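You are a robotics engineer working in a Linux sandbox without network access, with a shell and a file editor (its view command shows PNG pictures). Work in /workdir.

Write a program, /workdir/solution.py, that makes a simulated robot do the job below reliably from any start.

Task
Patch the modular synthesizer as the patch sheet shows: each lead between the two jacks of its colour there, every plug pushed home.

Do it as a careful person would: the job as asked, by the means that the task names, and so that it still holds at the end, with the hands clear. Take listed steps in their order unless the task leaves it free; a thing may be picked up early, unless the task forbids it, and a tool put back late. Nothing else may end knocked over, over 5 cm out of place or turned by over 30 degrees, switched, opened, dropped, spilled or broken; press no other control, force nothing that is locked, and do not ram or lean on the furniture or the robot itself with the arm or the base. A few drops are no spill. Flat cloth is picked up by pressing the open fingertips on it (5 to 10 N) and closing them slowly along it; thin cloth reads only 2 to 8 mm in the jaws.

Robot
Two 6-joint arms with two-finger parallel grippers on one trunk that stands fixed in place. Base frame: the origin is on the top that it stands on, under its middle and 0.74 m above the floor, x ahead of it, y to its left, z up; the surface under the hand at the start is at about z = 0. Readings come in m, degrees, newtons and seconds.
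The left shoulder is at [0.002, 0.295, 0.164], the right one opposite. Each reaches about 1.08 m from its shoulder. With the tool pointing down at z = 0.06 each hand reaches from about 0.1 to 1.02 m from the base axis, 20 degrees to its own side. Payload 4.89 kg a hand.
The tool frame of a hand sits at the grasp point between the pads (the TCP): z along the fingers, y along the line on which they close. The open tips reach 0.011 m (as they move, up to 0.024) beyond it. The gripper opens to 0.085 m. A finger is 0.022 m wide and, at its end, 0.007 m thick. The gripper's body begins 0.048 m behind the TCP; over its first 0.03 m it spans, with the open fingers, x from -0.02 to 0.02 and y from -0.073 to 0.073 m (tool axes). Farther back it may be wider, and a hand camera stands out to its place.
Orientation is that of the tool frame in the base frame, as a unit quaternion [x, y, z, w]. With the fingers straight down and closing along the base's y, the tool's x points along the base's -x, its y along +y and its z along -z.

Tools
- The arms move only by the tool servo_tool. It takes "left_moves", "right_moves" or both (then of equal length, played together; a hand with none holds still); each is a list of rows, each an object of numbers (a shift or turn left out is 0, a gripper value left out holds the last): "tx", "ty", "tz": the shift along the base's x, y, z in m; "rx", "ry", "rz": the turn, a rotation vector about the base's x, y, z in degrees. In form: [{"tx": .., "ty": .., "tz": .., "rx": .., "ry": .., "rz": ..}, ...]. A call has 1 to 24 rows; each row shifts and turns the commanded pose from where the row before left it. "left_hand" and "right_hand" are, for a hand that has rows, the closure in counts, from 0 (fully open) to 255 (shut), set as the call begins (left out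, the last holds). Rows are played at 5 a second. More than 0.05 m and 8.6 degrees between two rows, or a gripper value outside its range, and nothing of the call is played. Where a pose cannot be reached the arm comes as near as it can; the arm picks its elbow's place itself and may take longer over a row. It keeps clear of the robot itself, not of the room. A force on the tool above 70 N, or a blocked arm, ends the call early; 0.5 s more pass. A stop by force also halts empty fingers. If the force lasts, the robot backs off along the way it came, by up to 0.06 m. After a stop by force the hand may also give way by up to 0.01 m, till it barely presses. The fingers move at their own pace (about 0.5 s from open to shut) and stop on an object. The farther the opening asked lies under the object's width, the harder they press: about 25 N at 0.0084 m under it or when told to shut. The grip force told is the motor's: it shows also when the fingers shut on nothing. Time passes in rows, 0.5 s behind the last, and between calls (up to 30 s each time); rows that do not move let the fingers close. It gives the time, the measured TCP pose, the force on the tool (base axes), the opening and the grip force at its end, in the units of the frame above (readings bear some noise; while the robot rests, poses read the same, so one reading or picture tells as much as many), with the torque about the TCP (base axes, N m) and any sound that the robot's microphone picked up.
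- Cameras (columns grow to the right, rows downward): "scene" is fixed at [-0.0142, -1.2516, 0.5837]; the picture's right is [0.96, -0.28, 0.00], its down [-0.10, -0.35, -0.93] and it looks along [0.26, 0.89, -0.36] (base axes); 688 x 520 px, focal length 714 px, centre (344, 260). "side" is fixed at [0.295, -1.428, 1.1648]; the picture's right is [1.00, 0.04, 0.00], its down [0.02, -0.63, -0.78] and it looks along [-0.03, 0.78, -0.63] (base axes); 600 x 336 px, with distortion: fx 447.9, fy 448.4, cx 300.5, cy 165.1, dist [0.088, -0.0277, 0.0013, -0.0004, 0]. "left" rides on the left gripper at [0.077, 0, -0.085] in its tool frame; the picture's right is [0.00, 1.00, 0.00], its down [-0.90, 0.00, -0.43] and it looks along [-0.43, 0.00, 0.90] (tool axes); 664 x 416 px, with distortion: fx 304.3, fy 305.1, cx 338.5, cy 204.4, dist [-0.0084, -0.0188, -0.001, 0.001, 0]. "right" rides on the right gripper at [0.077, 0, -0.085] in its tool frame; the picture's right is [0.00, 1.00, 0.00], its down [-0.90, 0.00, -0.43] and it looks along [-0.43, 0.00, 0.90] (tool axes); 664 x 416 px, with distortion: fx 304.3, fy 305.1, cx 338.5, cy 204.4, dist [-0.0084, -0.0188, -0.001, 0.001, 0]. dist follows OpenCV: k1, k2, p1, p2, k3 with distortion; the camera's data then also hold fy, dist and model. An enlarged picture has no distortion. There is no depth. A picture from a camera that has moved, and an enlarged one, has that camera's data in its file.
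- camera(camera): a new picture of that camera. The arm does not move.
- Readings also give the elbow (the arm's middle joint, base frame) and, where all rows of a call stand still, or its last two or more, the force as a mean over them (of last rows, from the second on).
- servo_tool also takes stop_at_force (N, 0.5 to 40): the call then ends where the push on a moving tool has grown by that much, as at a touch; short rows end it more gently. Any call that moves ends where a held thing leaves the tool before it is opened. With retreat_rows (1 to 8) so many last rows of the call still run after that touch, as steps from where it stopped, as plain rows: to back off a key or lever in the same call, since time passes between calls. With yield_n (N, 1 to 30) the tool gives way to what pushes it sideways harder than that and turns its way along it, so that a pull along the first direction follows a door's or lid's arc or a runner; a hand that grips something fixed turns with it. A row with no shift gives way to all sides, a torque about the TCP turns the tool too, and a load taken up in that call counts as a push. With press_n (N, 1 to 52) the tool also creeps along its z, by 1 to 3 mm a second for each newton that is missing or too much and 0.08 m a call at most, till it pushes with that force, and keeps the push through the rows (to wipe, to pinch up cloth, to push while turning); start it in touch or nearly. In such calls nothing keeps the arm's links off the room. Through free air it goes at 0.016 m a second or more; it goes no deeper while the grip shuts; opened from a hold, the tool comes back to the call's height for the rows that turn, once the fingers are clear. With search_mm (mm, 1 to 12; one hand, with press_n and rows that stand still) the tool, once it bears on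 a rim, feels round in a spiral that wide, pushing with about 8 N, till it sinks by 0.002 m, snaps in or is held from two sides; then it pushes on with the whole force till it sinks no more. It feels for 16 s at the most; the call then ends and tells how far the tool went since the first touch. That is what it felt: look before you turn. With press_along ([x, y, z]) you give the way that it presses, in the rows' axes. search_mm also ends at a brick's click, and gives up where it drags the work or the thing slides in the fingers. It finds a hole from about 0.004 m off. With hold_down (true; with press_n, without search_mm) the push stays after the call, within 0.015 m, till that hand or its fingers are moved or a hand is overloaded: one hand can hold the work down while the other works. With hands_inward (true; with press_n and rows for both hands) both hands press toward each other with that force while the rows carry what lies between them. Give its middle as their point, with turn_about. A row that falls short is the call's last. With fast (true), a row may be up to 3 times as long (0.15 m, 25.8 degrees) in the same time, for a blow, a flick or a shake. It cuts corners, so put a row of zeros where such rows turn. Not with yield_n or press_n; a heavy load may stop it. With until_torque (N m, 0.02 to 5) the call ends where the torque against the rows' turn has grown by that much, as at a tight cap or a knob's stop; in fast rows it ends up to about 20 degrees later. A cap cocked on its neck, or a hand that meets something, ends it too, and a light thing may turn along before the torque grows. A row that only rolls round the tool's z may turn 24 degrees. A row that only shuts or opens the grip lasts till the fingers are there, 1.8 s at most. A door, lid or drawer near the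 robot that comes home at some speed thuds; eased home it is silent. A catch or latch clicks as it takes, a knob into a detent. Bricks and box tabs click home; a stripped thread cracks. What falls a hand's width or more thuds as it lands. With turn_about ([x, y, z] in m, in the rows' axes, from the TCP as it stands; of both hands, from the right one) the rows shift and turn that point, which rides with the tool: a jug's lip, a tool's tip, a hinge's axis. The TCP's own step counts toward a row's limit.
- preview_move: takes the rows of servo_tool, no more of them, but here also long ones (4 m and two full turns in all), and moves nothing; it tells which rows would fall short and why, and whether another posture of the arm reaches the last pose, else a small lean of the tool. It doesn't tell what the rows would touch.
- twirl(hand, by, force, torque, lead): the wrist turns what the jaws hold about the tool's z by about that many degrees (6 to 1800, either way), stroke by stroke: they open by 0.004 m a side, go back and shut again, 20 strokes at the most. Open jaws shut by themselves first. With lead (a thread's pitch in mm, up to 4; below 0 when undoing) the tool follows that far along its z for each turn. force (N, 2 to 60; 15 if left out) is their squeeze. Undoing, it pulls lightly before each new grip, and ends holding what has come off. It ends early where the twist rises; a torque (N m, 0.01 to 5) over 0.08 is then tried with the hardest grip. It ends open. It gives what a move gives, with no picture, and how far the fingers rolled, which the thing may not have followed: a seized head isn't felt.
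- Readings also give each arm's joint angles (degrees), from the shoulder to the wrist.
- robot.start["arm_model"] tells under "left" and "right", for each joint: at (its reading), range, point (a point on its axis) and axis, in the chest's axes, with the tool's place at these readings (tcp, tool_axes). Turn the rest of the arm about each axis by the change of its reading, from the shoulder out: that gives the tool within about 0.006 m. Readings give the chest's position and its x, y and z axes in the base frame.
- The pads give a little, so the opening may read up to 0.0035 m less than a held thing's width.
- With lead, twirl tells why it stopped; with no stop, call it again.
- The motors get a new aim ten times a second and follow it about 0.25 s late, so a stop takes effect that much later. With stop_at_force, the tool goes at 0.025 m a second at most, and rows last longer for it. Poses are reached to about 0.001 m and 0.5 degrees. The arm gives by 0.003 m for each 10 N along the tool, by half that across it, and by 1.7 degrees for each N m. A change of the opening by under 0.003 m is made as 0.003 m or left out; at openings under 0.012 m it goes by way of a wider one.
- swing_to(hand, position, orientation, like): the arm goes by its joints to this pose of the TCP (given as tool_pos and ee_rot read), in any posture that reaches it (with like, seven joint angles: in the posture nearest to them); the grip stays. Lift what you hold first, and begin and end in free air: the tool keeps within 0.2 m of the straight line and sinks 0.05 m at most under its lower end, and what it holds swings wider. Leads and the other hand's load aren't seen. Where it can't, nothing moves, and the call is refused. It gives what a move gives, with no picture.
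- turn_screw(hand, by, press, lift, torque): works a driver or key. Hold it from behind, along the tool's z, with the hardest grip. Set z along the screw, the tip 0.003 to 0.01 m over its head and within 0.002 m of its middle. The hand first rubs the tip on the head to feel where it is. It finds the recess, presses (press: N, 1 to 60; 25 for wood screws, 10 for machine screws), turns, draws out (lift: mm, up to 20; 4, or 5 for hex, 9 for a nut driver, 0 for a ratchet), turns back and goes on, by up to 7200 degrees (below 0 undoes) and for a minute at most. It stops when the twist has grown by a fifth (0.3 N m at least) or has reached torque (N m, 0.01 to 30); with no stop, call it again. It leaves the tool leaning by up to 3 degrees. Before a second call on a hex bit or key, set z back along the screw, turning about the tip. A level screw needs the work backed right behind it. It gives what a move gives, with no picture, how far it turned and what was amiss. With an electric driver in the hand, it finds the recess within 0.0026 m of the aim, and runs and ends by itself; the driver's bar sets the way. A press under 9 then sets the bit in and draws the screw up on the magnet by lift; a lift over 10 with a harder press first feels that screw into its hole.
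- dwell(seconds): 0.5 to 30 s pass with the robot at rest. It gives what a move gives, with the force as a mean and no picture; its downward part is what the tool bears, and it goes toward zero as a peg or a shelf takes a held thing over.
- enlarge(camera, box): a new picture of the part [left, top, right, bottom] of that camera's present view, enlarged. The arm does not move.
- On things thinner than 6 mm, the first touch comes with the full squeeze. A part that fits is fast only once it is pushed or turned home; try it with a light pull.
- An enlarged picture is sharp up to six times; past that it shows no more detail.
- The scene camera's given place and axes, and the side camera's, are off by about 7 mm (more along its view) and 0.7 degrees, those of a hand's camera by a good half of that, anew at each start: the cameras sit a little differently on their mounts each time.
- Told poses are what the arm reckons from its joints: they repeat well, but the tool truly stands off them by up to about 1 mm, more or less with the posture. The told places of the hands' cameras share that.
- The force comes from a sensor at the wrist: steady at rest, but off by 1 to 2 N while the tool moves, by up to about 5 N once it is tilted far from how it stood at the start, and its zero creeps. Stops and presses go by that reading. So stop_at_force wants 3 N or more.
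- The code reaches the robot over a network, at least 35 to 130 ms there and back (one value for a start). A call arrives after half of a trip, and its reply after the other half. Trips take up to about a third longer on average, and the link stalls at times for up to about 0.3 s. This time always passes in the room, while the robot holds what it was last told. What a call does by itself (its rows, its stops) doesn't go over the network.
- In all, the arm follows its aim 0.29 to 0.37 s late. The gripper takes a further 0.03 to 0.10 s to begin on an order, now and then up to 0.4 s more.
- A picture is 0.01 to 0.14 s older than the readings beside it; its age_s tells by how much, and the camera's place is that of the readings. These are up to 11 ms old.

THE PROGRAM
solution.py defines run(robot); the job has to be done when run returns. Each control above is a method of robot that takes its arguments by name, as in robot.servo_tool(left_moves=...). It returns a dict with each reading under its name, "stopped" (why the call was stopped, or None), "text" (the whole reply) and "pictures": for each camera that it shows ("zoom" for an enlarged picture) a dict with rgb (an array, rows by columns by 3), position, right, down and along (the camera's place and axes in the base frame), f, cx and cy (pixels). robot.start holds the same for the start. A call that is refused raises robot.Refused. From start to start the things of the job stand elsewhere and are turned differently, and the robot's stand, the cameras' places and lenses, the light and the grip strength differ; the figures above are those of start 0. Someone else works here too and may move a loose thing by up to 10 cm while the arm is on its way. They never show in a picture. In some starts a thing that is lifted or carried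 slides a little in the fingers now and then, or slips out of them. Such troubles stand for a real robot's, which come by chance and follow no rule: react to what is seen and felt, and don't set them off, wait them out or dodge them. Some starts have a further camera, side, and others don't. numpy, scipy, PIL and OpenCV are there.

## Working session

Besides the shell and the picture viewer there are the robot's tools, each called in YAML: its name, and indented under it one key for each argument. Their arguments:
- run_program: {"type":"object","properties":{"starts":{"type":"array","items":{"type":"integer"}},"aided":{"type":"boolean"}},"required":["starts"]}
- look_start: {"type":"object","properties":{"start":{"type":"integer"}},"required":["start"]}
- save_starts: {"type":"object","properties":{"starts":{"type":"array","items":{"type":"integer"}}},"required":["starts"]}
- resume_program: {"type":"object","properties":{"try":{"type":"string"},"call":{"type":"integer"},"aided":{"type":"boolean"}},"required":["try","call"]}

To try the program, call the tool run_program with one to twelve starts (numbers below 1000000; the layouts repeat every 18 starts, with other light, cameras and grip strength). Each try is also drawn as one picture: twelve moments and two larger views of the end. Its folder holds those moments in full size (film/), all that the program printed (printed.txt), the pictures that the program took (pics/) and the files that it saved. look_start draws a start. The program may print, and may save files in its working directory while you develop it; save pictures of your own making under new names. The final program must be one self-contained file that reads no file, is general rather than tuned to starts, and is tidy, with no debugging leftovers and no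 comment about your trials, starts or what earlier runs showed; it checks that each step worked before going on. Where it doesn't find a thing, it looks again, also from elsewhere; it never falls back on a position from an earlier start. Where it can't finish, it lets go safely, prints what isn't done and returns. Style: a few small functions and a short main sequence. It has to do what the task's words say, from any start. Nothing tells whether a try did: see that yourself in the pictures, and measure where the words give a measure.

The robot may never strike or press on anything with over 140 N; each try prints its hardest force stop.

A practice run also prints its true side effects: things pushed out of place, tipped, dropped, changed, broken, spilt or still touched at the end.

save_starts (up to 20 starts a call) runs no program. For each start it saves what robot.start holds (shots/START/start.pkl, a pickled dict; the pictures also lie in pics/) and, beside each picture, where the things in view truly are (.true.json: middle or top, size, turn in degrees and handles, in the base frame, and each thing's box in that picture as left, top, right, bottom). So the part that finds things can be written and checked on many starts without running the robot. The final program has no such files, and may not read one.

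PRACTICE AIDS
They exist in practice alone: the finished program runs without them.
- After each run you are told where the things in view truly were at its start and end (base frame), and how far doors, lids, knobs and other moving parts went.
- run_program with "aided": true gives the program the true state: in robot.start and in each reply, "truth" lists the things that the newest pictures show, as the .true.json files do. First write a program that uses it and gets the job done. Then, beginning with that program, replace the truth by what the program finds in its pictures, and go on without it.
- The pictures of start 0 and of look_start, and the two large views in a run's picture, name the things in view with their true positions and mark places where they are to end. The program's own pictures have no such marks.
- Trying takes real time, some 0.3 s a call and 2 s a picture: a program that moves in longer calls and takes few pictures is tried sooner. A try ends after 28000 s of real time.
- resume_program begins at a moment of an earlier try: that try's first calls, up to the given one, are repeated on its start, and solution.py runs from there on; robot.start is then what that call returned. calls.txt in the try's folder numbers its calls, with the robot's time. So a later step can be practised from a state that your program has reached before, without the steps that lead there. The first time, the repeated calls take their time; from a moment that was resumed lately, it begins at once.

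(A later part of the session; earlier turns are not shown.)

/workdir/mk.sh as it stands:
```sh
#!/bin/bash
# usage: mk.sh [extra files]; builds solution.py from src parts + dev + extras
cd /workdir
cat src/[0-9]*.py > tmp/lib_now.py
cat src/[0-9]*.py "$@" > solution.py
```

```bash
cd /workdir; sed -n 1,330p src/60_work.py
```

```text
# ---------------------------------------------------------------- a lead from the desk

def desk_views(arms, room):
    """Pictures of one part of the desk after another, each with its arm and the places that it shows."""
    yield from list(room.desk_views)
    room.desk_views.clear()
    parts = [(0.17, 0.24), (0.44, 0.28), (0.17, -0.22), (0.44, -0.26), (0.2, 0.0), (0.3, 0.5), (0.3, -0.45)]
    for x_off, (x, u) in itertools.product((0.0, 0.07), parts):
        target = np.array([x + x_off, room.panel.middle[1] - u, RADIUS])
        places = lattice(target - (0.17, 0.22, 0), target + (0.17, 0.22, 0), 0.0015)
        for arm in sorted(arms, key=lambda arm: -arm.side * target[1]):
            view = arm.look((0.6 * target[0] + 0.12, target[1], 0.42), target, corners(places), 0.0)
            if view:
                room.desk_views.append((view, arm, places[~room.hides(view.eye, places)]))
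                yield room.desk_views[-1]
                break


def rough_places(arms, room, colour):
    """Places that look like a plug of this colour, each with the arm that saw it."""
    for view, arm, places in desk_views(arms, room):
        for plug in find_plugs([view], colour, places, pointing([0], 10), 0.0002, 0.5)[:3]:
            yield plug.face - BARREL / 2 * plug.axis, arm


def on_desk(plug):
    """The plug, raised and levelled so that no part of its barrel is below the desk."""
    middle = plug.face - BARREL / 2 * plug.axis
    spare = max(middle[2] - RADIUS, 0.0)
    axis = unit(np.r_[plug.axis[:2], np.clip(plug.axis[2], -2 * spare / BARREL, 2 * spare / BARREL)])
    return Plug(np.r_[middle[:2], RADIUS + spare] + BARREL / 2 * axis, axis)


def lying_plugs(arm, colour, near):
    """The plugs of this colour around a place, seen from three sides.

    The freest comes first; of two, the one that will leave the cord's bend away from this hand.
    """
    places = lattice((*(near[:2] - 0.06), 0.0055), (*(near[:2] + 0.06), 0.095), 0.0025)
    views = []
    for heading in np.radians([180, 60, -60, 120, -120, 0, 150, -150]):
        view = len(views) < 3 and arm.look(near + 0.08 * level(heading) + 0.29 * UP, near,
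                                           corners(places[places[:, 2] < 0.04]))
        views += [view] if view else []
    plugs = find_plugs(views, colour, places, pointing([-45, -30, -15, 0, 15, 30, 45], 12)) if len(views) > 1 else []
    faces = [plug.face for plug in plugs]
    plugs.sort(key=lambda plug: (round(min(clutter(view, plug) for view in views) / 0.04),
                                 -arm.side * sum(cross(plug.axis, face - plug.face)[2] for face in faces)))
    return [on_desk(plug) for plug in plugs]


def from_above(plug, lean, way):
    """Poses that lead down to a lying plug and end across its barrel, just above what it lies on."""
    closing = unit(cross(plug.axis, UP))
    axes = frame(turn(closing, lean) @ cross(plug.axis, closing), way * closing)
    lowest = min(PAD_CORNER, PAD_CORNER * (-1, 1, 1), key=lambda corner: axes[2] @ corner) if lean else PAD_TIP * UP
    grasp = plug.face - 0.015 * plug.axis - (0.0035 + 0.00004 * abs(lean)) * UP - axes @ lowest, axes
    return [shifted(drawn_back(grasp, 0.04), 0.14 * UP), drawn_back(grasp, 0.04), grasp]


def plan_pick(arms, plugs):
    """An arm, a plug, poses and an opening that will do, if possible with the cord away from the camera."""
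    for way, lean, plug, opening in itertools.product((1, -1), (0, 15, -15, 30, -30), plugs, (0.024, 0.018)):
        poses = from_above(plug, lean, way)
        for arm in sorted(arms, key=lambda arm: -arm.side * plug.face[1]):
            if arm.can_come(poses + [shifted(poses[-1], 0.2 * UP)], opening, other=arm_rods(-arm.side, PARKED, 0.0)):
                return arm, plug, poses, opening
    return None


def still_there(arm, colour, plug):
    """Whether the plug is seen where it lay, or else is hidden from here."""
    middle = plug.face - BARREL / 2 * plug.axis
    places = lattice(middle - (0.012, 0.012, 0), middle + (0.012, 0.012, 0), 0.001)
    view = arm.view(corners(places) * 2.5 - 1.5 * middle)
    again = find_plugs([view], colour, places, plug.axis[None], np.array([0.003, 0.003, 0.0001]), 0.5)
    sight = np.linspace(view.eye, [plug.face + 0.004 * UP, middle + 0.004 * UP], 40).reshape(-1, 3)
    barrel = np.linspace(plug.face, plug.face - BARREL * plug.axis, 20)
    covered = sum(view.sample(barrel, view.mask(other, middle)).mean() for other in HUES if other != colour)
    return (any(length(p.face - plug.face) < 0.006 for p in again)
            or covered > 0.3 or solid_gap(sight, 0.005, arm.room.hard) < 0)


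def pick_up(arms, room, colour):
    """Finds the lead and lifts it by one of its plugs."""
    plans = (plan_pick(arms, lying_plugs(arm, colour, near)) for near, arm in rough_places(arms, room, colour))
    plan = next(filter(None, plans), None)
    if plan is None:
        raise Trouble(f"no {colour} plug is seen where it can be taken")
    arm, plug, (above, near, grasp), opening = plan
    arm.other.park()
    arm.travel(inverse(arm.side, above), opening)
    arm.go(near, pace=0.7)
    if not still_there(arm, colour, plug):
        raise Trouble(f"the {colour} plug no longer lies where it did")
    arm.go(drawn_back(grasp, 0.014))
    arm.creep(grasp, 7)
    arm.grip()
    if not 0.006 < arm.opening < 0.0135:
        arm.open(opening)
        raise Trouble(f"the {colour} plug was not caught")


# ---------------------------------------------------------------- from hand to hand

HIGH, HANG, LOW = 0.44, 0.225, 0.16


def outward(arm, degrees=50):
    """The heading toward the arm's own side, that many degrees round from straight ahead."""
    return np.radians(degrees) * arm.side


def station(room, height):
    """Where leads are handed over: between the arms, in front of the synthesizer."""
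    x, y, _ = room.panel.middle
    return np.array([np.clip(x - 0.1, 0.2, 0.25), 0.3 * y, height])


def station_pose(arm, height, aside, degrees=50):
    return holding(arm.held or BY_BARREL, station(arm.room, height) + aside * arm.side * Y, outward(arm, degrees))


def check_hold(arm, colour, least=-0.0006, most=0.0124):
    """Sees how far the plug's face is ahead of the fingers; returns whether it can be set in as it is."""
    held, arm.held = arm.held, None
    if held and 0.009 < arm.opening < 0.013:
        plug = in_room(arm.pose, held)
        view = arm.view([plug.face + 0.022 * plug.axis, plug.face - 0.026 * plug.axis])
        slide = slide_of(view, colour, plug)
        if slide is not None and least < (held.face - PAD_CORNER) @ held.axis + slide < most:
            arm.held = Plug(held.face + slide * held.axis, held.axis)
            arm.tip = (pin_tip(view, in_room(arm.pose, arm.held)) - arm.pose[0]) @ arm.pose[1]
    return arm.held is not None


def hanging_plug(arm, colour, near, reach, distance, turns):
    """The plug that hangs within reach of a place, seen from that distance and those sides; or None."""
    places = lattice(near - reach, near + reach + (0, 0, 0.02), 0.003)
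    opening, views = min(2 * reach, 0.08), []
    for degrees in turns:
        heading = outward(arm, degrees)
        joints = arm.posture(holding(BY_BARREL, near + distance * level(heading), heading), opening, True)
        if joints is not None and len(views) < 2:
            arm.travel(joints, opening)
            views.append(arm.view([near - (reach + 0.005) * UP, near + (reach + 0.035) * UP]))
    plugs = find_plugs(views, colour, places, pointing([-90, -80, -68, -55], 12)) if len(views) == 2 else []
    return plugs[0] if plugs else None


def find_hanging(arm, colour):
    """The plug that hangs from the other hand, brought to the station if it hangs far from there."""
    holder, middle = arm.other, station(arm.room, HIGH - HANG) - 0.01 * X
    for rise in (0.0, -0.04, 0.06, 0.0):
        plug = hanging_plug(arm, colour, middle + rise * UP, 0.09, 0.13, (30, 65, 45, 80, 15))
        if plug:
            off = middle - (0.01, 0, 0.015) - plug.face
            if length(off) < 0.04 or not holder.can_follow([holder.pose, shifted(holder.pose, off)], 0.012):
                return plug
            holder.go(shifted(holder.pose, off), pace=0.3)
            return Plug(plug.face + off, plug.axis)
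    raise Trouble(f"the {colour} plug is not seen hanging")


def toward_hanging(arm, plug, degrees, held):
    """Poses that bring the hand from that side to hold a hanging plug so, if need be righting it; or None."""
    heading = outward(arm, degrees)
    aside = level(heading + np.pi / 2)
    for share in (0.0, 0.6):
        axis = unit(plug.axis - share * (plug.axis @ aside) * aside)
        grasp = holding(held, plug.face + BARREL / 2 * (axis - plug.axis), heading, axis)
        poses = [shifted(grasp, 0.04 * level(heading)), grasp]
        if arm.can_follow(poses[::-1] + poses[1:], 0.045):
            return poses
    return None


def catch(arm, colour, plug, degrees, held):
    """Closes the hand on a hanging plug, coming from that side; returns whether it sits well."""
    plug = hanging_plug(arm, colour, plug.face, 0.02, 0.05, degrees + np.array([22, -20, 10, -35, 0, 35]))
    poses = plug and toward_hanging(arm, plug, degrees, held)
    if not poses or not arm.can_follow([arm.pose, poses[0]], 0.04):
        return False
    arm.go(*poses, pace=0.4)
    taken = in_hand(arm.pose, plug)
    arm.grip()
    arm.held = Plug(taken.face * (1, 0, 1), unit(taken.axis * (1, 0, 1)))
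    if not check_hold(arm, colour, 0.0024, 0.0074):
        arm.open(0.04)
        arm.go(shifted(poses[1], 0.06 * level(outward(arm, degrees))), pace=0.3)
    return arm.holds


def take_hanging(arm, colour, held):
    """Tries to take the hanging plug so; where its cord is in the way, with one hand or both turned otherwise."""
    holder, tried = arm.other, []
    sides = (95, 70, 50, 30, 120, 10) if holder.held else (50, 30, 95, 10, 70, 120)
    for turned, tries in ((50, 2), (10, 1), (80, 1)):
        holder.lift(HIGH + 0.01)
        holder.travel(holder.posture(station_pose(holder, HIGH, 0.04, turned), 0.012))
        for _ in range(tries):
            plug = find_hanging(arm, colour)
            free = [side for side in sides if toward_hanging(arm, plug, side, held)]
            if free:
                side = min(free, key=lambda side: sum(max(0, 40 - abs(side + turned - last)) for last in tried))
                tried.append(side + turned)
                if catch(arm, colour, plug, side, held):
                    return True
        arm.park()
    return False


def both_free(paths):
    """Whether the two arms can go through their poses together."""
    legs = {arm: list(zip([arm.pose] + poses, poses)) for arm, poses in paths.items()}
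    for leg, share in itertools.product(range(min(map(len, legs.values()))), np.linspace(1, 0.1, 10)):
        joints = {arm: inverse(arm.side, part_way(*legs[arm][leg], share)) for arm in paths}
        if any(posture is None for posture in joints.values()) or any(
                arm.gap(joints[arm], 0.012, other=arm_rods(-arm.side, joints[arm.other], 0.012)) < 0 for arm in paths):
            return False
    return True


def pass_on(giver):
    """Lets the plug in this hand hang from the other hand."""
    keeper, middle = giver.other, HIGH - HANG / 2
    direct = {keeper: [station_pose(keeper, middle, 0.06), station_pose(keeper, HIGH, 0.04)],
              giver: [station_pose(giver, middle, 0.06), station_pose(giver, HIGH - 0.2, 0.04)]}
    detours = ({arm: [station_pose(arm, LOW + high, aside), *poses] for arm, poses in direct.items()}
               for high, aside in itertools.product((0.04, 0.08), (0.07, 0.1)))
    paths = next(filter(both_free, itertools.chain([direct], detours)), None)
    if paths is None:
        raise Trouble("the two arms have no free way")
    glide(paths, 0.6)
    giver.open(0.04)
    giver.go(shifted(giver.pose, 0.12 * level(outward(giver))))


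def hand_over(arms, colour):
    """Lets a plug hang that is not yet held pin down, and takes it so."""
    if all(arm.holds for arm in arms):
        for arm in arms:
            arm.lift(LOW + 0.03)
        pass_on(next(arm for arm in arms if not arm.held))
    holder = next(arm for arm in arms if arm.holds)
    if not any(take_hanging(holder.other, colour, held) for held in (BY_BARREL, BY_BARREL_WIDE)):
        raise Trouble(f"the hanging {colour} plug was not caught well")
    check_hold(holder, colour)


# ---------------------------------------------------------------- into the jacks

HOVER, BEHIND, STIFFNESS = 0.11, 0.007, 3000
DETOURS = np.array([(0, 0, 0), (0.05, 0, 0.02), (0, -0.06, 0.02), (0.05, -0.06, 0.04), (0.09, -0.04, 0.04),
                    (0, 0, 0.06)])

# Work goes from left to right, so the hands come from the front and from the right, where no leads are yet.
HEADINGS = {1: (180, 195, 165, 150, 210, 135, 120, 105, 90, 75, 60, 45, 30, 15),
            -1: (105, 120, 90, 135, 75, 150, 60, 165, 180, 195, 45, 210, 30, 15)}


def has_room(arm, jack, heading, held, **which):
    """Whether the hand can set a plug into this jack from that heading, push it home and leave."""
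    place = arm.room.jack(jack)
    hover, set_in = (holding(held, place + rise * UP, heading) for rise in (HOVER, 0.001))
    behind = holding(held, place - BEHIND * level(heading) + PIN * UP, heading)
    over, home = (holding(BY_SHOULDER, place + rise * UP, heading) for rise in (0.007, 0.0))
    return (arm.can_follow([behind, set_in, behind, hover], 0.011, but=jack, **which)
            and arm.can_follow([over, set_in, drawn_back(set_in, 0.05)], 0.018, but=jack, **which)
            and arm.can_follow([over, home, drawn_back(home, 0.05)], 0.018, but=jack, **which))


def headings(arm, jack, held=BY_BARREL, cords=(True, False), **which):
    """The headings that leave the hand room at this jack; first those that keep it off the cords, too."""
    for clear, degrees in itertools.product(cords, HEADINGS[arm.side]):
        if has_room(arm, jack, outward(arm, degrees), held, cords=clear, **which):
            yield outward(arm, degrees)


def can_serve(arm, jack):
    return next(headings(arm, jack, cords=[True], other=arm_rods(-arm.side, PARKED, 0.0)), None) is not None


def waiting_poses(arm, jack, heading):
    """Where a hand may hold its plug, with the cord well clear of the other hand at this jack and heading."""
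    place = np.r_[arm.room.jack(jack)[:2], LOW]
    for degrees, aside, ahead in itertools.product((75, 50, 100, 125, 30), (0.13, 0.16, 0.09),
                                                   (-0.09, -0.11, -0.05, -0.02, 0.01, 0.05)):
        offset = ahead * X + aside * arm.side * Y
        pose = holding(arm.held or BY_BARREL, place + offset, outward(arm, degrees))
        joints = inverse(arm.side, pose)
        if joints is not None and angle(offset, level(heading)) > 75:
            yield pose, arm_rods(arm.side, joints, 0.012)


def by_way_of(start, goal, detour):
    return [start, shifted(part_way(start, goal, 0.5), detour), goal]


def approach(first, jack):
    """Takes one hand over its jack, and the other along to where it can wait."""
    second, place = first.other, first.room.jack(jack)
    for arm in (first, second):
        arm.lift(LOW + 0.03)
    for heading in headings(first, jack, first.held, other=arm_rods(second.side, PARKED, 0.0)):
        for wait, rods in waiting_poses(second, jack, heading):
            goals = {first: holding(first.held, place + HOVER * UP, heading), second: wait}
            for detour in DETOURS if has_room(first, jack, heading, first.held, other=rods) else []:
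                paths = {arm: by_way_of(station_pose(arm, LOW + 0.04, 0.07), goal, detour * (1, first.side, 1))
                         for arm, goal in goals.items()}
                if both_free(paths):
                    return glide(paths, 0.6)
    first.held = None
    raise Trouble(f"the hands have no room at jack {jack}")


def ways_to_jack(arm, jack):
    """The headings from which the held plug can be brought over a jack and set in, each with the way there."""
    for heading in headings(arm, jack, arm.held):
        hover = holding(arm.held, arm.room.jack(jack) + HOVER * UP, heading)
        ways = (by_way_of(arm.pose, hover, detour * (1, arm.side, 1)) for detour in DETOURS)
        for way in itertools.islice((way for way in ways if arm.can_follow(way, 0.011)), 1):
            yield heading, way


def sweep_way(arm, jack, heading):
    """How far the pin may be drawn from behind a jack toward the hand, as a shift."""
    room, start = arm.room, arm.room.jack(jack) - BEHIND * level(heading)
```

```bash
cd /workdir; sed -n 331,640p src/60_work.py; cat src/70_run.py
```

```text
    for shift in np.outer((0.033, 0.025, 0.016), level(heading)):
        pin = np.linspace(start, start + shift, 12) + 0.004 * UP
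        if (solid_gap(pin, 0.0035, room.hard) > 0 and rod_gaps(pin, room.plug_rods()).min() > RADIUS + 0.002
                and arm.can_follow([holding(arm.held, end + PIN * UP, heading) for end in pin[::11]], 0.011)):
            return shift
    return np.zeros(3)


def clear_jack(arm, jack, heading):
    """Where a cord lies so close to a jack that the plug would pinch it, draws it away with the pin."""
    place, hover, colours = arm.room.jack(jack), arm.pose, set(arm.room.plugged.values())
    spots = lattice(place - (0.006, 0.006, -0.002), place + (0.006, 0.006, 0.012), 0.001)
    spots = spots[np.linalg.norm((spots - place)[:, :2], axis=1) < RADIUS + 0.001]
    behind = holding(arm.held, place - BEHIND * level(heading) + PIN * UP, heading)
    for _ in range(3 if colours else 0):
        above = arm.view(place + 2 * (spots - place))
        if not cord_at([above], colours, spots):
            return
        arm.go(shifted(behind, 0.005 * UP), pace=0.3)
        if not cord_at([above, arm.view(place + 2 * (spots - place))], colours, spots):
            return
        arm.creep(shifted(behind, -0.006 * UP), 4)
        arm.go(shifted(arm.pose, 0.0012 * UP), pace=0.2)
        arm.creep(shifted(arm.pose, sweep_way(arm, jack, heading)), 5)
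        arm.go(shifted(arm.pose, 0.03 * UP), hover, pace=0.3)


def take_aim(arm, jack, heading):
    """Stands the pin on the panel just behind the jack and looks; returns the pose that has it on the hole.

    There is none if the pin stands on a cord, or if the plug turns out to lean in the fingers, which is noted.
    """
    place = arm.room.jack(jack)
    behind = holding(arm.held, place - BEHIND * level(heading) + PIN * UP, heading)
    arm.go(shifted(behind, 0.005 * UP), pace=0.3)
    if not arm.creep(shifted(behind, -0.006 * UP), 4):
        return None
    arm.bear(-UP * np.clip(arm.pose[0][2] - behind[0][2] + 0.0015, 0.0015, 0.005))
    view, pose = arm.view([place + 0.016 * level(heading), place + 0.02 * UP]), arm.pose
    arm.ease()
    tip, plug = view.on_level(pose[0] + pose[1] @ arm.tip, place[2]), in_room(pose, arm.held)
    lean = (tip - plug.face) @ level(heading)
    if pose[0][2] > behind[0][2] + 0.0025:
        return None
    if abs(lean) > 0.004:
        axis = unit(plug.axis * (PIN + BARREL / 2) + 0.8 * lean * level(heading))
        arm.held = in_hand(pose, Plug(plug.face + BARREL / 2 * (axis - plug.axis), axis))
        return None
    return shifted(pose, find_jack(view, arm.room, jack) - tip)


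def sink(arm, top):
    """Pushes the pin down for as long as it goes in; returns how far the tool is below that height."""
    for _ in range(4):
        arm.creep(shifted(arm.pose, (top - 0.011 - arm.pose[0][2]) * UP), 8)
        depth = top - arm.pose[0][2]
        if not 0.0014 < depth < 0.0075:
            break
    return depth


def feel_in(arm, aim, heading):
    """Tries the pin at the aim and around it; returns whether it went in."""
    for along, across in ((0, 0), (1.5, 0), (-1.5, 0), (0, 1.2), (0, -1.2), (3, 0), (-3, 0), (4.5, 0)):
        over = shifted(aim, (along * level(heading) + across * level(heading + np.pi / 2) + 2 * UP) / 1000)
        arm.go(shifted(arm.pose, (over[0] - arm.pose[0])[2] * UP), over, pace=0.2)
        if sink(arm, aim[0][2]) > 0.005:
            return True
    return False


def push_shoulder(arm, home, heading, proud):
    """Shuts the fingers over a plug's shoulder and pushes, rocking a tilted pin free; returns whether it is home.

    A plug that is not known to be proud also counts as home when its shoulder is felt low enough.
    """
    unloaded = arm.force
    arm.open(0.0)
    if arm.opening < 0.005:
        arm.open(0.018)
        arm.go(shifted(home, 0.004 * UP), pace=0.2)
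        arm.open(0.0)
    if not 0.004 < arm.opening < 0.0095:
        return False
    arm.bear(home[0] - 0.004 * UP - arm.pose[0])
    done = arm.heard("snap") or not proud and arm.pose[0][2] < home[0][2] + 0.002
    for along, across in ((0, 0), (0, 0), (2, 0), (-2, 0), (0, 1.5), (0, -1.5), (4, 0), (-4, 0), (0, 0)):
        if not done:
            give = (arm.force - unloaded) * (1, 1, 0) / STIFFNESS
            arm.bear(give + (along * level(heading) + across * level(heading + np.pi / 2)) / 1000)
            done = arm.heard("snap")
    arm.ease()
    return done


def push_home(arm, jack, aim, heading):
    """Pushes a plug that is set in down by its barrel, and by its shoulder if it slips; then leaves it."""
    arm.bear((aim[0] - arm.pose[0])[2] * UP - (PIN + 0.008) * UP)
    depth = aim[0][2] - arm.pose[0][2]
    arm.ease()
    arm.open(0.018)
    done = arm.heard("snap")
    if not done or depth < PIN - 0.0003:
        place, aside = arm.room.jack(jack), level(heading + np.pi / 2)
        home = holding(BY_SHOULDER, place + aside * ((arm.pose[0] - place) @ aside), heading)
        over = shifted(home, (0.005 if done else 0.009) * UP)
        arm.go(shifted(arm.pose, (over[0] - arm.pose[0])[2] * UP), over, pace=0.2)
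        done = push_shoulder(arm, home, heading, not done) or done
    if done:
        arm.room.home.add(jack)
    arm.leave()


def plug_in(arm, jack, colour):
    """Sets the held plug into a jack, if need be from more than one side, and pushes it home."""
    place, tried = arm.room.jack(jack), []
    arm.heard("snap")
    for _ in range(4):
        arm.lift(holding(arm.held, place + HOVER * UP, 0.0)[0][2])
        free = list(itertools.islice(ways_to_jack(arm, jack), 4))
        if not free:
            break
        heading, way = min(free, key=lambda pair: sum(abs(pair[0] - last) < 0.4 for last in tried))
        tried.append(heading)
        glide({arm: way[1:]}, 0.5)
        if not check_hold(arm, colour):
            break
        clear_jack(arm, jack, heading)
        aim = take_aim(arm, jack, heading)
        if aim and feel_in(arm, aim, heading):
            arm.room.note(jack, colour)
            return push_home(arm, jack, aim, heading)
    arm.held = None
    raise Trouble(f"the {colour} plug did not go into jack {jack}")


def reach_plug(arms, jack, held, rise):
    """Sets open fingers about a plug that stands so proud; returns the arm, its heading and whether it got there."""
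    place = arms[0].room.jack(jack)
    free = sorted((arm for arm in arms if not arm.holds), key=lambda arm: -arm.side * place[1])
    for clear, arm in itertools.product((True, False), free):
        other, parked = arm.other, arm_rods(-arm.side, PARKED, 0.0)
        other.lift(LOW + 0.03)
        for heading in headings(arm, jack, cords=[clear], other=parked):
            grasp = holding(held, place + rise * UP, heading)
            poses = [shifted(drawn_back(grasp, 0.05), 0.1 * UP), drawn_back(grasp, 0.05), grasp]
            for wait, rods in waiting_poses(other, jack, heading) if other.holds else [(None, parked)]:
                if arm.can_come(poses, 0.018, but=jack, other=rods) and (
                        not wait or other.can_follow([other.pose, wait], 0.012)):
                    other.go(wait) if wait else other.park()
                    arm.travel(inverse(arm.side, poses[0]), 0.018)
                    arm.go(poses[1], pace=0.3)
                    return arm, heading, not arm.creep(grasp, 8)
    raise Trouble(f"no hand has room at the plug in jack {jack}")


def unplug(arms, room, jack):
    """Pulls a plug out again, to begin anew with its lead."""
    arm, _, arrived = reach_plug(arms, jack, BY_BARREL, 0.003)
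    colour = room.plugged[jack]
    arm.grip()
    if not 0.009 < arm.opening < 0.013:
        if arrived and not arm.holds:
            room.note(jack, None)
        arm.open(0.018)
        raise Trouble(f"the plug in jack {jack} was not caught")
    arm.creep(shifted(arm.pose, 0.02 * UP), 25)
    if not arm.holds:
        raise Trouble(f"the plug in jack {jack} did not come out")
    arm.heard("pop")
    room.note(jack, None)
    arm.held = BY_BARREL
    check_hold(arm, colour)


def push_again(arms, room, jack):
    """Pushes a proud plug home; pulls it out, to be set in anew, if it will not go."""
    for _ in range(2):
        arm, heading, _ = reach_plug(arms, jack, BY_SHOULDER, 0.009)
        arm.heard("snap")
        if push_shoulder(arm, holding(BY_SHOULDER, room.jack(jack), heading), heading, False):
            room.home.add(jack)
            return arm.leave()
        arm.leave()
    unplug(arms, room, jack)
    raise Trouble(f"the plug in jack {jack} did not go home")


# ---------------------------------------------------------------- the whole job

def panel_views(arms, room):
    """Two pictures of the jacks from each arm, each with the panel as it is seen there."""
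    target = room.panel.at((0, -0.022))
    for arm in arms:
        eyes = ((-0.16, -0.16, 0.19), (0, -0.18, 0.2), (-0.07, -0.16, 0.23), (-0.2, -0.09, 0.21), (0.04, -0.12, 0.25),
                (0, -0.1, 0.28))
        views = (arm.look(room.panel.at((u * arm.side, v)) + high * UP, target,
                          outline(room.panel.moved(target), (0.15, 0.04))) for u, v, high in eyes)
        for view in itertools.islice(filter(None, views), 2):
            score, seen = match_panel(view, [room.panel], 0.32, 0.142, 0.001)
            yield view, seen if score > 0.35 else room.panel


def examine(arms, room, witnesses):
    """Notes the plugs that are out of their jacks, and those that so many pictures show proud and none home."""
    views = list(panel_views(arms, room))
    for jack, colour in room.plugged.items():
        slides = [slide_of(view, colour, Plug(seen.at(JACKS[jack]), -UP)) for view, seen in views]
        rises = [-slide for slide in slides if slide is not None and slide < 0.003]
        holes = sum(find_hole(view, seen.at(JACKS[jack]), 0.0015) is not None for view, seen in views)
        if holes > len(rises):
            room.note(jack, None)
        elif len(rises) >= witnesses and min(rises) > 0.0025:
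            room.home.discard(jack)


def turns(arms, jacks):
    """Each arm with its jack, in the order of work: the front row first."""
    return sorted(zip(arms, jacks), key=lambda pair: pair[1])


def next_step(arms, room, colour, jacks):
    """Does what brings a lead one step nearer to being patched, whatever its state."""
    standing = [jack for jack in jacks if jack in room.plugged]
    ready = [arm for arm in arms if arm.held]
    if len(standing) == 2:
        for jack in set(jacks) - room.home:
            push_again(arms, room, jack)
    elif standing and ready:
        plug_in(ready[0], sum(jacks) - standing[0], colour)
    elif standing:
        unplug(arms, room, standing[0])
    elif len(ready) == 2:
        approach(*turns(arms, jacks)[0])
        plug_in(*turns(arms, jacks)[0], colour)
    elif any(arm.holds for arm in arms):
        hand_over(arms, colour)
    else:
        pick_up(arms, room, colour)
    if not any(arm.holds for arm in arms) and any([arm.heard("pop") for arm in arms]):
        examine(arms, room, 1)


def lay_down(arm):
    """Lays the held lead out on the desk at the arm's own side, and lets go of it."""
    arm.lift(HIGH + 0.01)
    for drawn, x, y, degrees in itertools.product((0.2, 0.12), (0.2, 0.14, 0.28), (0.26, 0.33), (90, 45, 135)):
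        place = np.array([x, arm.room.panel.middle[1] + y * arm.side, 0.0])
        way = [holding(BY_BARREL, place + share * drawn * X + high * UP, outward(arm, degrees))
               for share, high in ((0, 0.4), (0, 0.27), (0.6, 0.18), (1, 0.042), (1, 0.022))]
        if arm.can_come(way + [drawn_back(way[-1], 0.06)], 0.024):
            arm.travel(inverse(arm.side, way[0]))
            glide({arm: way[1:-1]}, 0.5)
            arm.creep(way[-1], 5)
            return arm.open(0.024)
    raise Trouble("there is no free place on the desk")


def clear_hands(arms, room, jacks):
    """Lets go of a lead safely and parks the arms."""
    for arm in sorted(arms, key=lambda arm: arm.holds):
        if arm.holds and not arm.other.holds and not any(jack in room.plugged for jack in jacks):
            attempt(lay_down, arm)
        if arm.holds:
            attempt(arm.open, 0.024)
        attempt(arm.leave)


def patch_lead(arms, room, colour, jacks):
    """Works at one lead until it is patched or too much has gone wrong."""
    troubles = 0
    for _ in range(20):
        if room.home.issuperset(jacks) or troubles > 3:
            break
        if not attempt(next_step, arms, room, colour, jacks):
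            troubles += 1
            for arm in arms:
                if not arm.holds:
                    attempt(arm.leave)
    clear_hands(arms, room, jacks)


def good_order(arms, room, patch):
    """The leads in an order that leaves the hands room at every jack, from left to right if that will do."""
    colours = sorted(patch, key=lambda colour: JACKS[patch[colour][1], 0])
    before = room.plugged

    @functools.lru_cache(maxsize=None)
    def order_after(done):
        if len(done) == len(colours):
            return []
        for colour in (colour for colour in colours if colour not in done):
            room.plugged, fits = {jack: other for other in done for jack in patch[other]}, True
            for arm, jack in turns(arms, patch[colour]):
                fits = fits and can_serve(arm, jack)
                room.plugged[jack] = colour
            rest = order_after(done | {colour}) if fits else None
            if rest is not None:
                return [colour] + rest
        return None

    order = order_after(frozenset()) or colours
    room.plugged = before
    return order


def run(robot):
    arms, room = wake(robot)
    try:
        patch = survey(arms, room)
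    except Trouble as trouble:
        return print(f"Nothing is patched: {trouble}.")
    left = good_order(arms, room, patch)
    for _ in range(3):
        for colour in left:
            patch_lead(arms, room, colour, patch[colour])
        attempt(examine, arms, room, 2)
        left = [colour for colour in good_order(arms, room, patch) if not room.home.issuperset(patch[colour])]
        if not left:
            break
    clear_hands(arms, room, [])
    print(f"Not patched: {', '.join(left)}." if left else "All leads are patched.")
```

```bash
cd /workdir; wc -l runs/033_start102/trace.txt; cut -c1-220 runs/033_start102/trace.txt | sed -n 60,220p
```

```text
299 runs/033_start102/trace.txt
[106 t1371.0 p7] unplug
[106 t1371.0 p7] push_again TROUBLE the plug in jack 4 did not go home
[110 t1374.2 p9] check_hold right True 0.0108 -2.2 true-held(n,y,a) [([-0.5,  0.9,  0.9])]
[111 t1374.2 p10] cord_at 1 True
[113 t1377.8 p11] cord_at 2 True
[115 t1381.1 p11] sweep_way [-0.0286 -0.0165  0.    ]
[119 t1390.7 p12] cord_at 1 False
[122 t1397.1 p12]  bear take_aim [ 0.   0.  -2.1] strain [-0.1 -0.  -2. ] F [ 2.6 -0.8  6.4] w 0.0108
[124 t1398.5 p13] find_jack MISS
[124 t1398.5 p13] take_aim 4 150 [0.3 0.2 0.4]
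[127 t1404.1 p13] sink 8.2
[127 t1404.1 p13] feel_in right 150 ok
[128 t1407.0 p13]   snap bear/bear/push_home
[128 t1407.0 p13]  bear push_home [  0.    0.  -13.8] strain [ 0.  -0.1 -7.9] F [ 5.  -0.5 21.7] w 0.0108
[135 t1427.8 p13] push_home 4 ok z {} unseen [15, 7]
[135 t1427.8 p13] plug_in
[145 t1448.7 p17] examine same 0:0.7,-0.1,0.5,0.6 12:1.0,0.5,1.4,1.2 2:0.5,-0.4,0.1,0.3 14:0.5,0.2,0.6,0.7 1:1.0,0.3,0.9,0.9 16:0.9,0.7,0.8,0.8 15:0.7,0.2,0.4,0.7 7:0.0,0.0,0.0,-0.2 18:0.4,0.4,0.7,0.7 4:0.5,2.0,2.6,0.5
[145 t1448.7 p17] === orange
[147 t1453.8 p18]  find rough_places orange []
[149 t1456.4 p19]  find rough_places orange []
[152 t1462.0 p20]  find rough_places orange []
[154 t1464.6 p21]  find rough_places orange ['1.00 [0.3759 0.1591 0.0055] [ 0.05 -0.98  0.17] err [0.6 0.5 2.3]', '1.00 [0.4164 0.1609 0.0055] [ 0.05 -1.    0.06] err [0.2 0.6 1.1]']
[160 t1472.1 p24]  find lying_plugs orange ['1.00 [0.3765 0.1588 0.008 ] [ 0.05 -1.    0.08] err [ 0.1  0.7 -1.1]', '1.00 [0.4162 0.1611 0.0078] [ 0.04 -1.    0.08] err [ 0.3  0.5 -1. ]']
[160 t1472.1 p24] plan_pick ('left', ([0.3765, 0.1588, 0.008 ]), ([1., 0., 0.]), 0.024, 'chir', (1.0))
[165 t1483.7 p25]  find still_there orange ['1.00 [0.3767 0.1571 0.0079] [ 0.06 -1.    0.04] err [-0.1  2.4 -1.5]']
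[165 t1483.7 p25] still_there True
[167 t1488.4 p25]  creep left False rest mm [ 0.5  0.4 -0.3] F [ 1.3 -0.9  0.8] w 0.0228
[168 t1489.6 p25] pick_up
[178 t1522.9 p27]  find hanging_plug orange ['1.00 [ 0.2135 -0.0393  0.184 ] [-0.03  0.07 -1.  ] err [ 0.2 -1.  -0.5]']
[183 t1529.2 p29]  find hanging_plug orange ['1.00 [ 0.2133 -0.0385  0.1839] [-0.04  0.09 -1.  ] err [ 0.3 -1.5 -0.3]']
[187 t1535.5 p30] check_hold right True 0.0108 -0.5 true-held(n,y,a) [([0.7, 0.2, 0.6])]
[187 t1535.5 p30] catch right orange 50 ok 
[187 t1535.5 p30] check_hold left False 0.0108 None true-held(n,y,a) [([ 7.5, -0.2,  1.1])]
[190 t1543.7 p30] pass_on
[200 t1576.3 p30] lay_down
[205 t1596.0 p31]  find rough_places orange []
[205 t1596.0 p31]  find rough_places orange []
[205 t1596.0 p31]  find rough_places orange []
[205 t1596.0 p31]  find rough_places orange ['1.00 [0.3759 0.1591 0.0055] [ 0.05 -0.98  0.17] err [0.6 0.5 2.3]', '1.00 [0.4164 0.1609 0.0055] [ 0.05 -1.    0.06] err [0.2 0.6 1.1]']
[211 t1604.8 p34]  find lying_plugs orange []
[211 t1604.8 p34] plan_pick None
[217 t1612.3 p37]  find lying_plugs orange []
[217 t1612.3 p37] plan_pick None
[220 t1619.9 p38]  find rough_places orange []
[222 t1622.5 p39]  find rough_places orange ['1.00 [ 0.4645 -0.364   0.0054] [ 0.85 -0.53  0.03] err [-0.6  0.4  0.9]', '0.99 [ 0.35   -0.3233  0.0055] [-0.86 -0.45  0.22] err [-0.1 -0.5  2.9]', '0.63 [ 0.4685 -0.2924  0
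[228 t1629.9 p42]  find lying_plugs orange ['1.00 [ 0.4632 -0.3641  0.0057] [ 0.83 -0.54 -0.1 ] err [ 0.5  0.4 -0.8]']
[228 t1629.9 p42] plan_pick ('right', ([ 0.4632, -0.3641,  0.0057]), ([ 1., -0., -0.]), 0.024, 'chir', (0.0))
[233 t1643.2 p43]  find still_there orange ['0.90 [ 0.4633 -0.3626  0.0059] [ 0.83 -0.55  0.06] err [ 0.4 -1.1  0.7]']
[233 t1643.2 p43] still_there True
[235 t1647.8 p43]  creep right False rest mm [-0.6 -0.4 -0.6] F [-0.1 -0.7  0.3] w 0.0228
[236 t1649.1 p43] pick_up
[244 t1671.8 p45]  find hanging_plug orange ['0.84 [ 0.2693 -0.0337  0.2025] [ 0.32  0.   -0.95] err [0.1 3.7 1.5]', '0.79 [ 0.2653 -0.0422  0.2019] [ 0.06 -0.48 -0.88] err [1.3 7.2 2.9]']
[249 t1678.0 p47]  find hanging_plug orange ['0.91 [ 0.2698 -0.0326  0.203 ] [ 0.33  0.02 -0.94] err [-0.3  2.8  1.1]']
[253 t1684.8 p48] check_hold left True 0.0108 2.0 true-held(n,y,a) [([ 0.2,  0.1, -1. ])]
[253 t1684.8 p48] catch left orange 50 ok wide
[253 t1684.8 p48] check_hold right False 0.0108 None true-held(n,y,a) [([6.6, 0.1, 0.4])]
[256 t1693.2 p48] pass_on
[261 t1699.4 p50]  find hanging_plug orange ['0.80 [ 0.2728 -0.0161  0.2256] [-0.63  0.35 -0.7 ] err [ 0.6 -1.3  0. ]']
[267 t1709.6 p52]  find hanging_plug orange ['0.86 [ 0.2296 -0.0314  0.1983] [-0.65  0.14 -0.75] err [-0.5 -0.1  0.9]']
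[272 t1719.5 p53] check_hold right True 0.0108 1.3 true-held(n,y,a) [([-1.9,  0.4, -0.6])]
[272 t1719.5 p53] catch right orange 95 ok wide
[273 t1719.5 p54] check_hold left True 0.0108 2.0 true-held(n,y,a) [([-0.5, -0.1, -1.1])]
[276 t1735.3 p54] approach
[278 t1737.8 p55] check_hold left True 0.0108 1.6 true-held(n,y,a) [([-0.6,  0.4, -0.4])]
[279 t1737.8 p56] cord_at 1 False
[282 t1744.8 p56]  bear take_aim [ 0.   0.  -1.5] strain [-0.1 -0.  -1.4] F [-1.2 -0.5  4.8] w 0.0108
[284 t1745.9 p57] find_jack MISS
[284 t1745.9 p57] take_aim 6 165 [-2.3 -0.2 -1. ]
[287 t1750.0 p57] sink -0.1
[290 t1753.9 p57] sink -0.2
[293 t1758.0 p57] sink 0.0
[296 t1762.0 p57] sink -0.4
[299 t1766.2 p57] sink 0.1
[302 t1770.3 p57] sink 0.2
[305 t1774.6 p57] sink 0.1
[311 t1784.3 p57] sink 3.7
[311 t1784.3 p57] feel_in left 165 MISS
[314 t1788.5 p58] check_hold left True 0.0108 1.4 true-held(n,y,a) [([-0.5,  0. , -0.1])]
[315 t1788.5 p59] cord_at 1 False
[318 t1795.5 p59]  bear take_aim [ 0.   0.  -1.5] strain [ 0.   0.  -1.5] F [-1.9  0.6  4.2] w 0.0108
[320 t1796.9 p60] find_jack MISS
[320 t1796.9 p60] take_aim 6 180 [ 0.2 -0.2 -0.6]
[323 t1801.2 p60] sink 0.4
[329 t1810.7 p60] sink 3.9
[332 t1814.7 p60] sink 0.1
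[335 t1818.7 p60] sink 0.6
[338 t1823.1 p60] sink 1.2
[344 t1832.4 p60] sink 3.5
[347 t1836.6 p60] sink 0.6
[350 t1841.0 p60] sink 0.3
[350 t1841.0 p60] feel_in left 180 MISS
[353 t1844.2 p61] check_hold left True 0.0108 1.4 true-held(n,y,a) [([-0.2,  0.2, -0.8])]
[354 t1844.2 p62] cord_at 1 False
[357 t1851.1 p62]  bear take_aim [ 0.   0.  -1.5] strain [ 0.  -0.2 -1.4] F [-2.6 -0.1  6.2] w 0.0108
[359 t1852.2 p63] find_jack MISS
[359 t1852.2 p63] take_aim 6 180 [-1.8 -0.3 -1. ]
[362 t1856.4 p63] sink 0.1
[365 t1860.3 p63] sink 0.0
[368 t1864.3 p63] sink 0.1
[371 t1868.3 p63] sink 0.1
[374 t1872.3 p63] sink 0.4
[377 t1876.4 p63] sink 0.2
[380 t1880.4 p63] sink 0.3
[386 t1890.0 p63] sink 3.3
[386 t1890.0 p63] feel_in left 180 MISS
[389 t1893.1 p64] check_hold left True 0.0108 1.5 true-held(n,y,a) [([-0.4,  0.5, -1. ])]
[390 t1893.1 p65] cord_at 1 False
[393 t1900.2 p65]  bear take_aim [ 0.   0.  -1.5] strain [ 0.  -0.1 -1.4] F [-1.9 -0.   3.2] w 0.0108
[395 t1901.4 p66] find_jack MISS
[395 t1901.4 p66] take_aim 6 180 [-2.9 -0.5 -1.3]
[398 t1905.4 p66] sink 0.1
[401 t1909.5 p66] sink 0.2
[404 t1913.5 p66] sink -0.1
[407 t1917.3 p66] sink 0.0
[410 t1921.5 p66] sink -0.1
[413 t1925.5 p66] sink -0.1
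[416 t1929.8 p66] sink 0.3
[419 t1934.0 p66] sink 0.5
[419 t1934.0 p66] feel_in left 180 MISS
[419 t1934.0 p66] plug_in TROUBLE the orange plug did not go into jack 6
[426 t1952.8 p67] pass_on
[431 t1958.8 p69]  find hanging_plug orange ['1.00 [ 0.2446 -0.0478  0.2462] [ 0.34 -0.63 -0.7 ] err [-1.1  1.1  0.5]']
[437 t1967.0 p71]  find hanging_plug orange ['0.86 [ 0.2331 -0.0306  0.1995] [ 0.25 -0.67 -0.7 ] err [-0.6  0.6 -0.9]']
[441 t1975.1 p72] check_hold left False 0.0108 None true-held(n,y,a) [([-0.8,  0.2,  7. ])]
[443 t1978.8 p72] catch left orange 50 MISS wide
[448 t1985.5 p74]  find hanging_plug orange ['0.99 [ 0.2327 -0.0309  0.1984] [ 0.36 -0.62 -0.7 ] err [-1.   1.3  0.3]']
[453 t1991.7 p76]  find hanging_plug orange ['1.00 [ 0.231  -0.0316  0.1972] [ 0.39 -0.62 -0.68] err [1.1 2.1 1.6]', '1.00 [ 0.231  -0.0316  0.1972] [ 0.39 -0.62 -0.68] err [1.1 2.1 1.6]', '1.00 [ 0.2312 -0.0315  0.1973]
[457 t2000.6 p77] check_hold left True 0.0108 1.5 true-held(n,y,a) [([ 0.1,  0. , -2.3])]
[457 t2000.6 p77] catch left orange 10 ok wide
[458 t2000.6 p78] check_hold right True 0.0108 0.2 true-held(n,y,a) [([-1.5, -0.2, -0.1])]
[461 t2016.2 p78] approach
[463 t2017.5 p79] check_hold left True 0.0108 -0.2 true-held(n,y,a) [([ 0.5,  0.4, -0.9])]
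[464 t2017.5 p80] cord_at 1 False
[467 t2024.5 p80]  bear take_aim [ 0.   0.  -1.5] strain [-0.1  0.  -1.3] F [-2.3 -0.3  5.5] w 0.0108
[469 t2025.6 p81] find_jack MISS
[469 t2025.6 p81] take_aim 6 180 [-0.5 -0.6 -0.6]
[475 t2036.2 p81] sink 7.1
[475 t2036.2 p81] feel_in left 180 ok
[476 t2039.1 p81]  bear push_home [  0.    0.  -14.9] strain [  0.1   0.1 -11.6] F [-2.8 -1.3 26.9] w 0.0108
[482 t2051.3 p81]  bear push_shoulder [  0.1   0.7 -13.1] strain [  0.3  -1.6 -11.2] F [-1.  -2.  25.7] w 0.0064
[483 t2052.3 p81]  bear push_shoulder [ 0.2 -0.7  0. ] strain [  0.5  -2.3 -11.2] F [-0.9 -2.  25.9] w 0.0064
[484 t2053.4 p81]  bear push_shoulder [ 0.2 -0.7  0. ] strain [  0.5  -2.5 -10.8] F [-1.9 -0.6 24.8] w 0.0064
[485 t2054.7 p81]   snap bear/bear/push_shoulder
[485 t2054.7 p81]  bear push_shoulder [ 1.9 -0.2  0. ] strain [ 0.7 -1.9 -6.6] F [-3.3 -0.  16.4] w 0.0064
[486 t2056.6 p81] push_shoulder ok 0.0064
[492 t2075.2 p81] push_home 6 ok z {} unseen [15, 7]
[492 t2075.2 p81] plug_in
[494 t2078.8 p82] check_hold right True 0.0108 0.5 true-held(n,y,a) [([-1.8,  0.3,  0.7])]
[495 t2078.8 p83] cord_at 1 False
[498 t2085.6 p83]  bear take_aim [ 0.   0.  -1.5] strain [-0.1 -0.  -1.4] F [ 1.3 -1.2  4.8] w 0.0108
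[500 t2086.8 p84] find_jack MISS
[500 t2086.8 p84] take_aim 19 105 [-0.5  0.7 -0.7]
[503 t2090.8 p84] sink -0.3
[506 t2094.5 p84] sink -0.2
[509 t2098.3 p84] sink 0.0
[512 t2102.0 p84] sink -0.3
[515 t2105.9 p84] sink -0.3
[518 t2110.0 p84] sink 1.2
[521 t2114.0 p84] sink 0.0
[527 t2122.4 p84] sink 3.0
[527 t2122.4 p84] feel_in right 105 MISS
```

```bash
cd /workdir; ./mk.sh; awk 'length>120' solution.py | head; python -m pyflakes solution.py 2>&1 | head; (time timeout 560 python tmp/dry.py 0.268 0.318 0.368) 2>&1 | tail -70
```

```text
python3.13: No module named pyflakes
0.268 -0.1 ['purple', 'blue', 'yellow', 'red', 'green', 'orange'] 11
Trouble: the left hand has no room to rise.
   7@60 15@165 2@150 14@180 1@165 16@60 0@75 12@90 4@150 18@75 6@120 19@60 ['0.00^0.35', '0.03^0.35', '0.08^0.35']
   home 12 views 4 T 929 cpu 35
   unreachable [(15, 'no hand has room at th'), (1, 'no hand has room at th')]
0.268 -0.05 ['red', 'blue', 'yellow', 'purple', 'green', 'orange'] 0
   0@180 12@105 2@165 14@105 1@180 16@90 7@75 15@180 4@150 18@75 6@120 19@75 ['0.00^0.30', '0.06^0.35', '0.06^0.35']
   home 12 views 4 T 921 cpu 11
   unreachable [(15, 'no hand has room at th')]
0.268 0.0 ['red', 'blue', 'yellow', 'purple', 'green', 'orange'] 0
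   0@180 12@105 2@180 14@105 1@180 16@105 7@75 15@180 4@165 18@90 6@120 19@75 ['0.00^0.35']
   home 12 views 4 T 925 cpu 10
   unreachable [(15, 'no hand has room at th')]
0.268 0.05 ['red', 'yellow', 'blue', 'purple', 'green', 'orange'] 2
   0@195 12@105 1@195 16@105 2@180 14@105 7@90 15@180 4@180 18@90 6@165 19@90 []
   home 12 views 4 T 956 cpu 12
   unreachable [(1, 'no hand has room at th'), (15, 'no hand has room at th')]
0.268 0.1 ['blue', 'yellow', 'red', 'purple', 'green', 'orange'] 3
   2@195 14@105 1@60 16@105 0@45 12@105 7@105 15@180 4@180 18@105 6@180 19@105 []
   home 12 views 4 T 938 cpu 14
   unreachable [(1, 'no hand has room at th'), (15, 'no hand has room at th')]
0.318 -0.1 ['red', 'blue', 'yellow', 'purple', 'green', 'orange'] 0
   0@180 12@105 2@180 14@105 1@180 16@90 7@90 15@180 4@180 18@90 6@180 19@90 ['0.00^0.35']
   home 12 views 4 T 932 cpu 10
   unreachable [(15, 'no hand has room at th')]
0.318 -0.05 ['red', 'blue', 'yellow', 'purple', 'green', 'orange'] 0
   0@180 12@105 2@180 14@105 1@180 16@105 7@90 15@180 4@180 18@90 6@180 19@90 ['0.06^0.35']
   home 12 views 4 T 930 cpu 9
   unreachable [(15, 'no hand has room at th')]
0.318 0.0 ['red', 'blue', 'yellow', 'purple', 'green', 'orange'] 0
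   0@180 12@105 2@180 14@105 1@180 16@105 7@90 15@180 4@180 18@90 6@180 19@90 []
   home 12 views 4 T 930 cpu 10
   unreachable [(15, 'no hand has room at th')]
0.318 0.05 ['red', 'yellow', 'blue', 'purple', 'green', 'orange'] 2
   0@195 12@105 1@195 16@105 2@180 14@105 7@105 15@180 4@180 18@105 6@180 19@105 []
   home 12 views 4 T 947 cpu 11
   unreachable [(15, 'no hand has room at th')]
0.318 0.1 ['blue', 'yellow', 'red', 'purple', 'green', 'orange'] 3
   2@195 14@105 1@75 16@105 0@75 12@105 7@105 15@180 4@180 18@105 6@180 19@105 []
   home 12 views 4 T 930 cpu 12
   unreachable [(1, 'no hand has room at th'), (15, 'no hand has room at th')]
0.368 -0.1 ['red', 'blue', 'yellow', 'purple', 'green', 'orange'] 0
   0@180 12@105 2@180 14@105 1@180 16@105 7@90 15@180 4@180 18@105 6@180 19@105 []
   home 12 views 4 T 932 cpu 9
   unreachable [(15, 'no hand has room at th')]
0.368 -0.05 ['red', 'blue', 'yellow', 'purple', 'green', 'orange'] 0
   0@180 12@105 2@180 14@105 1@180 16@105 7@105 15@180 4@180 18@105 6@180 19@105 []
   home 12 views 4 T 929 cpu 9
   unreachable [(15, 'no hand has room at th')]
0.368 0.0 ['red', 'blue', 'yellow', 'purple', 'green', 'orange'] 0
   0@180 12@105 2@180 14@105 1@180 16@105 7@105 15@180 4@180 18@105 6@180 19@105 []
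   home 12 views 4 T 930 cpu 10
   unreachable [(15, 'no hand has room at th')]
0.368 0.05 ['red', 'blue', 'yellow', 'purple', 'green', 'orange'] 0
   0@195 12@105 2@180 14@105 1@180 16@105 7@105 15@180 4@180 18@105 6@180 19@105 []
   home 12 views 4 T 935 cpu 9
   unreachable [(15, 'no hand has room at th')]
0.368 0.1 ['red', 'yellow', 'blue', 'purple', 'green', 'orange'] 1
   0@210 12@105 1@195 16@105 2@195 14@105 7@105 15@180 4@180 18@105 6@180 19@105 []
   home 12 views 4 T 944 cpu 10
   unreachable [(1, 'no hand has room at th'), (15, 'no hand has room at th')]

real	4m20.616s
user	4m20.024s
sys	0m0.435s
```

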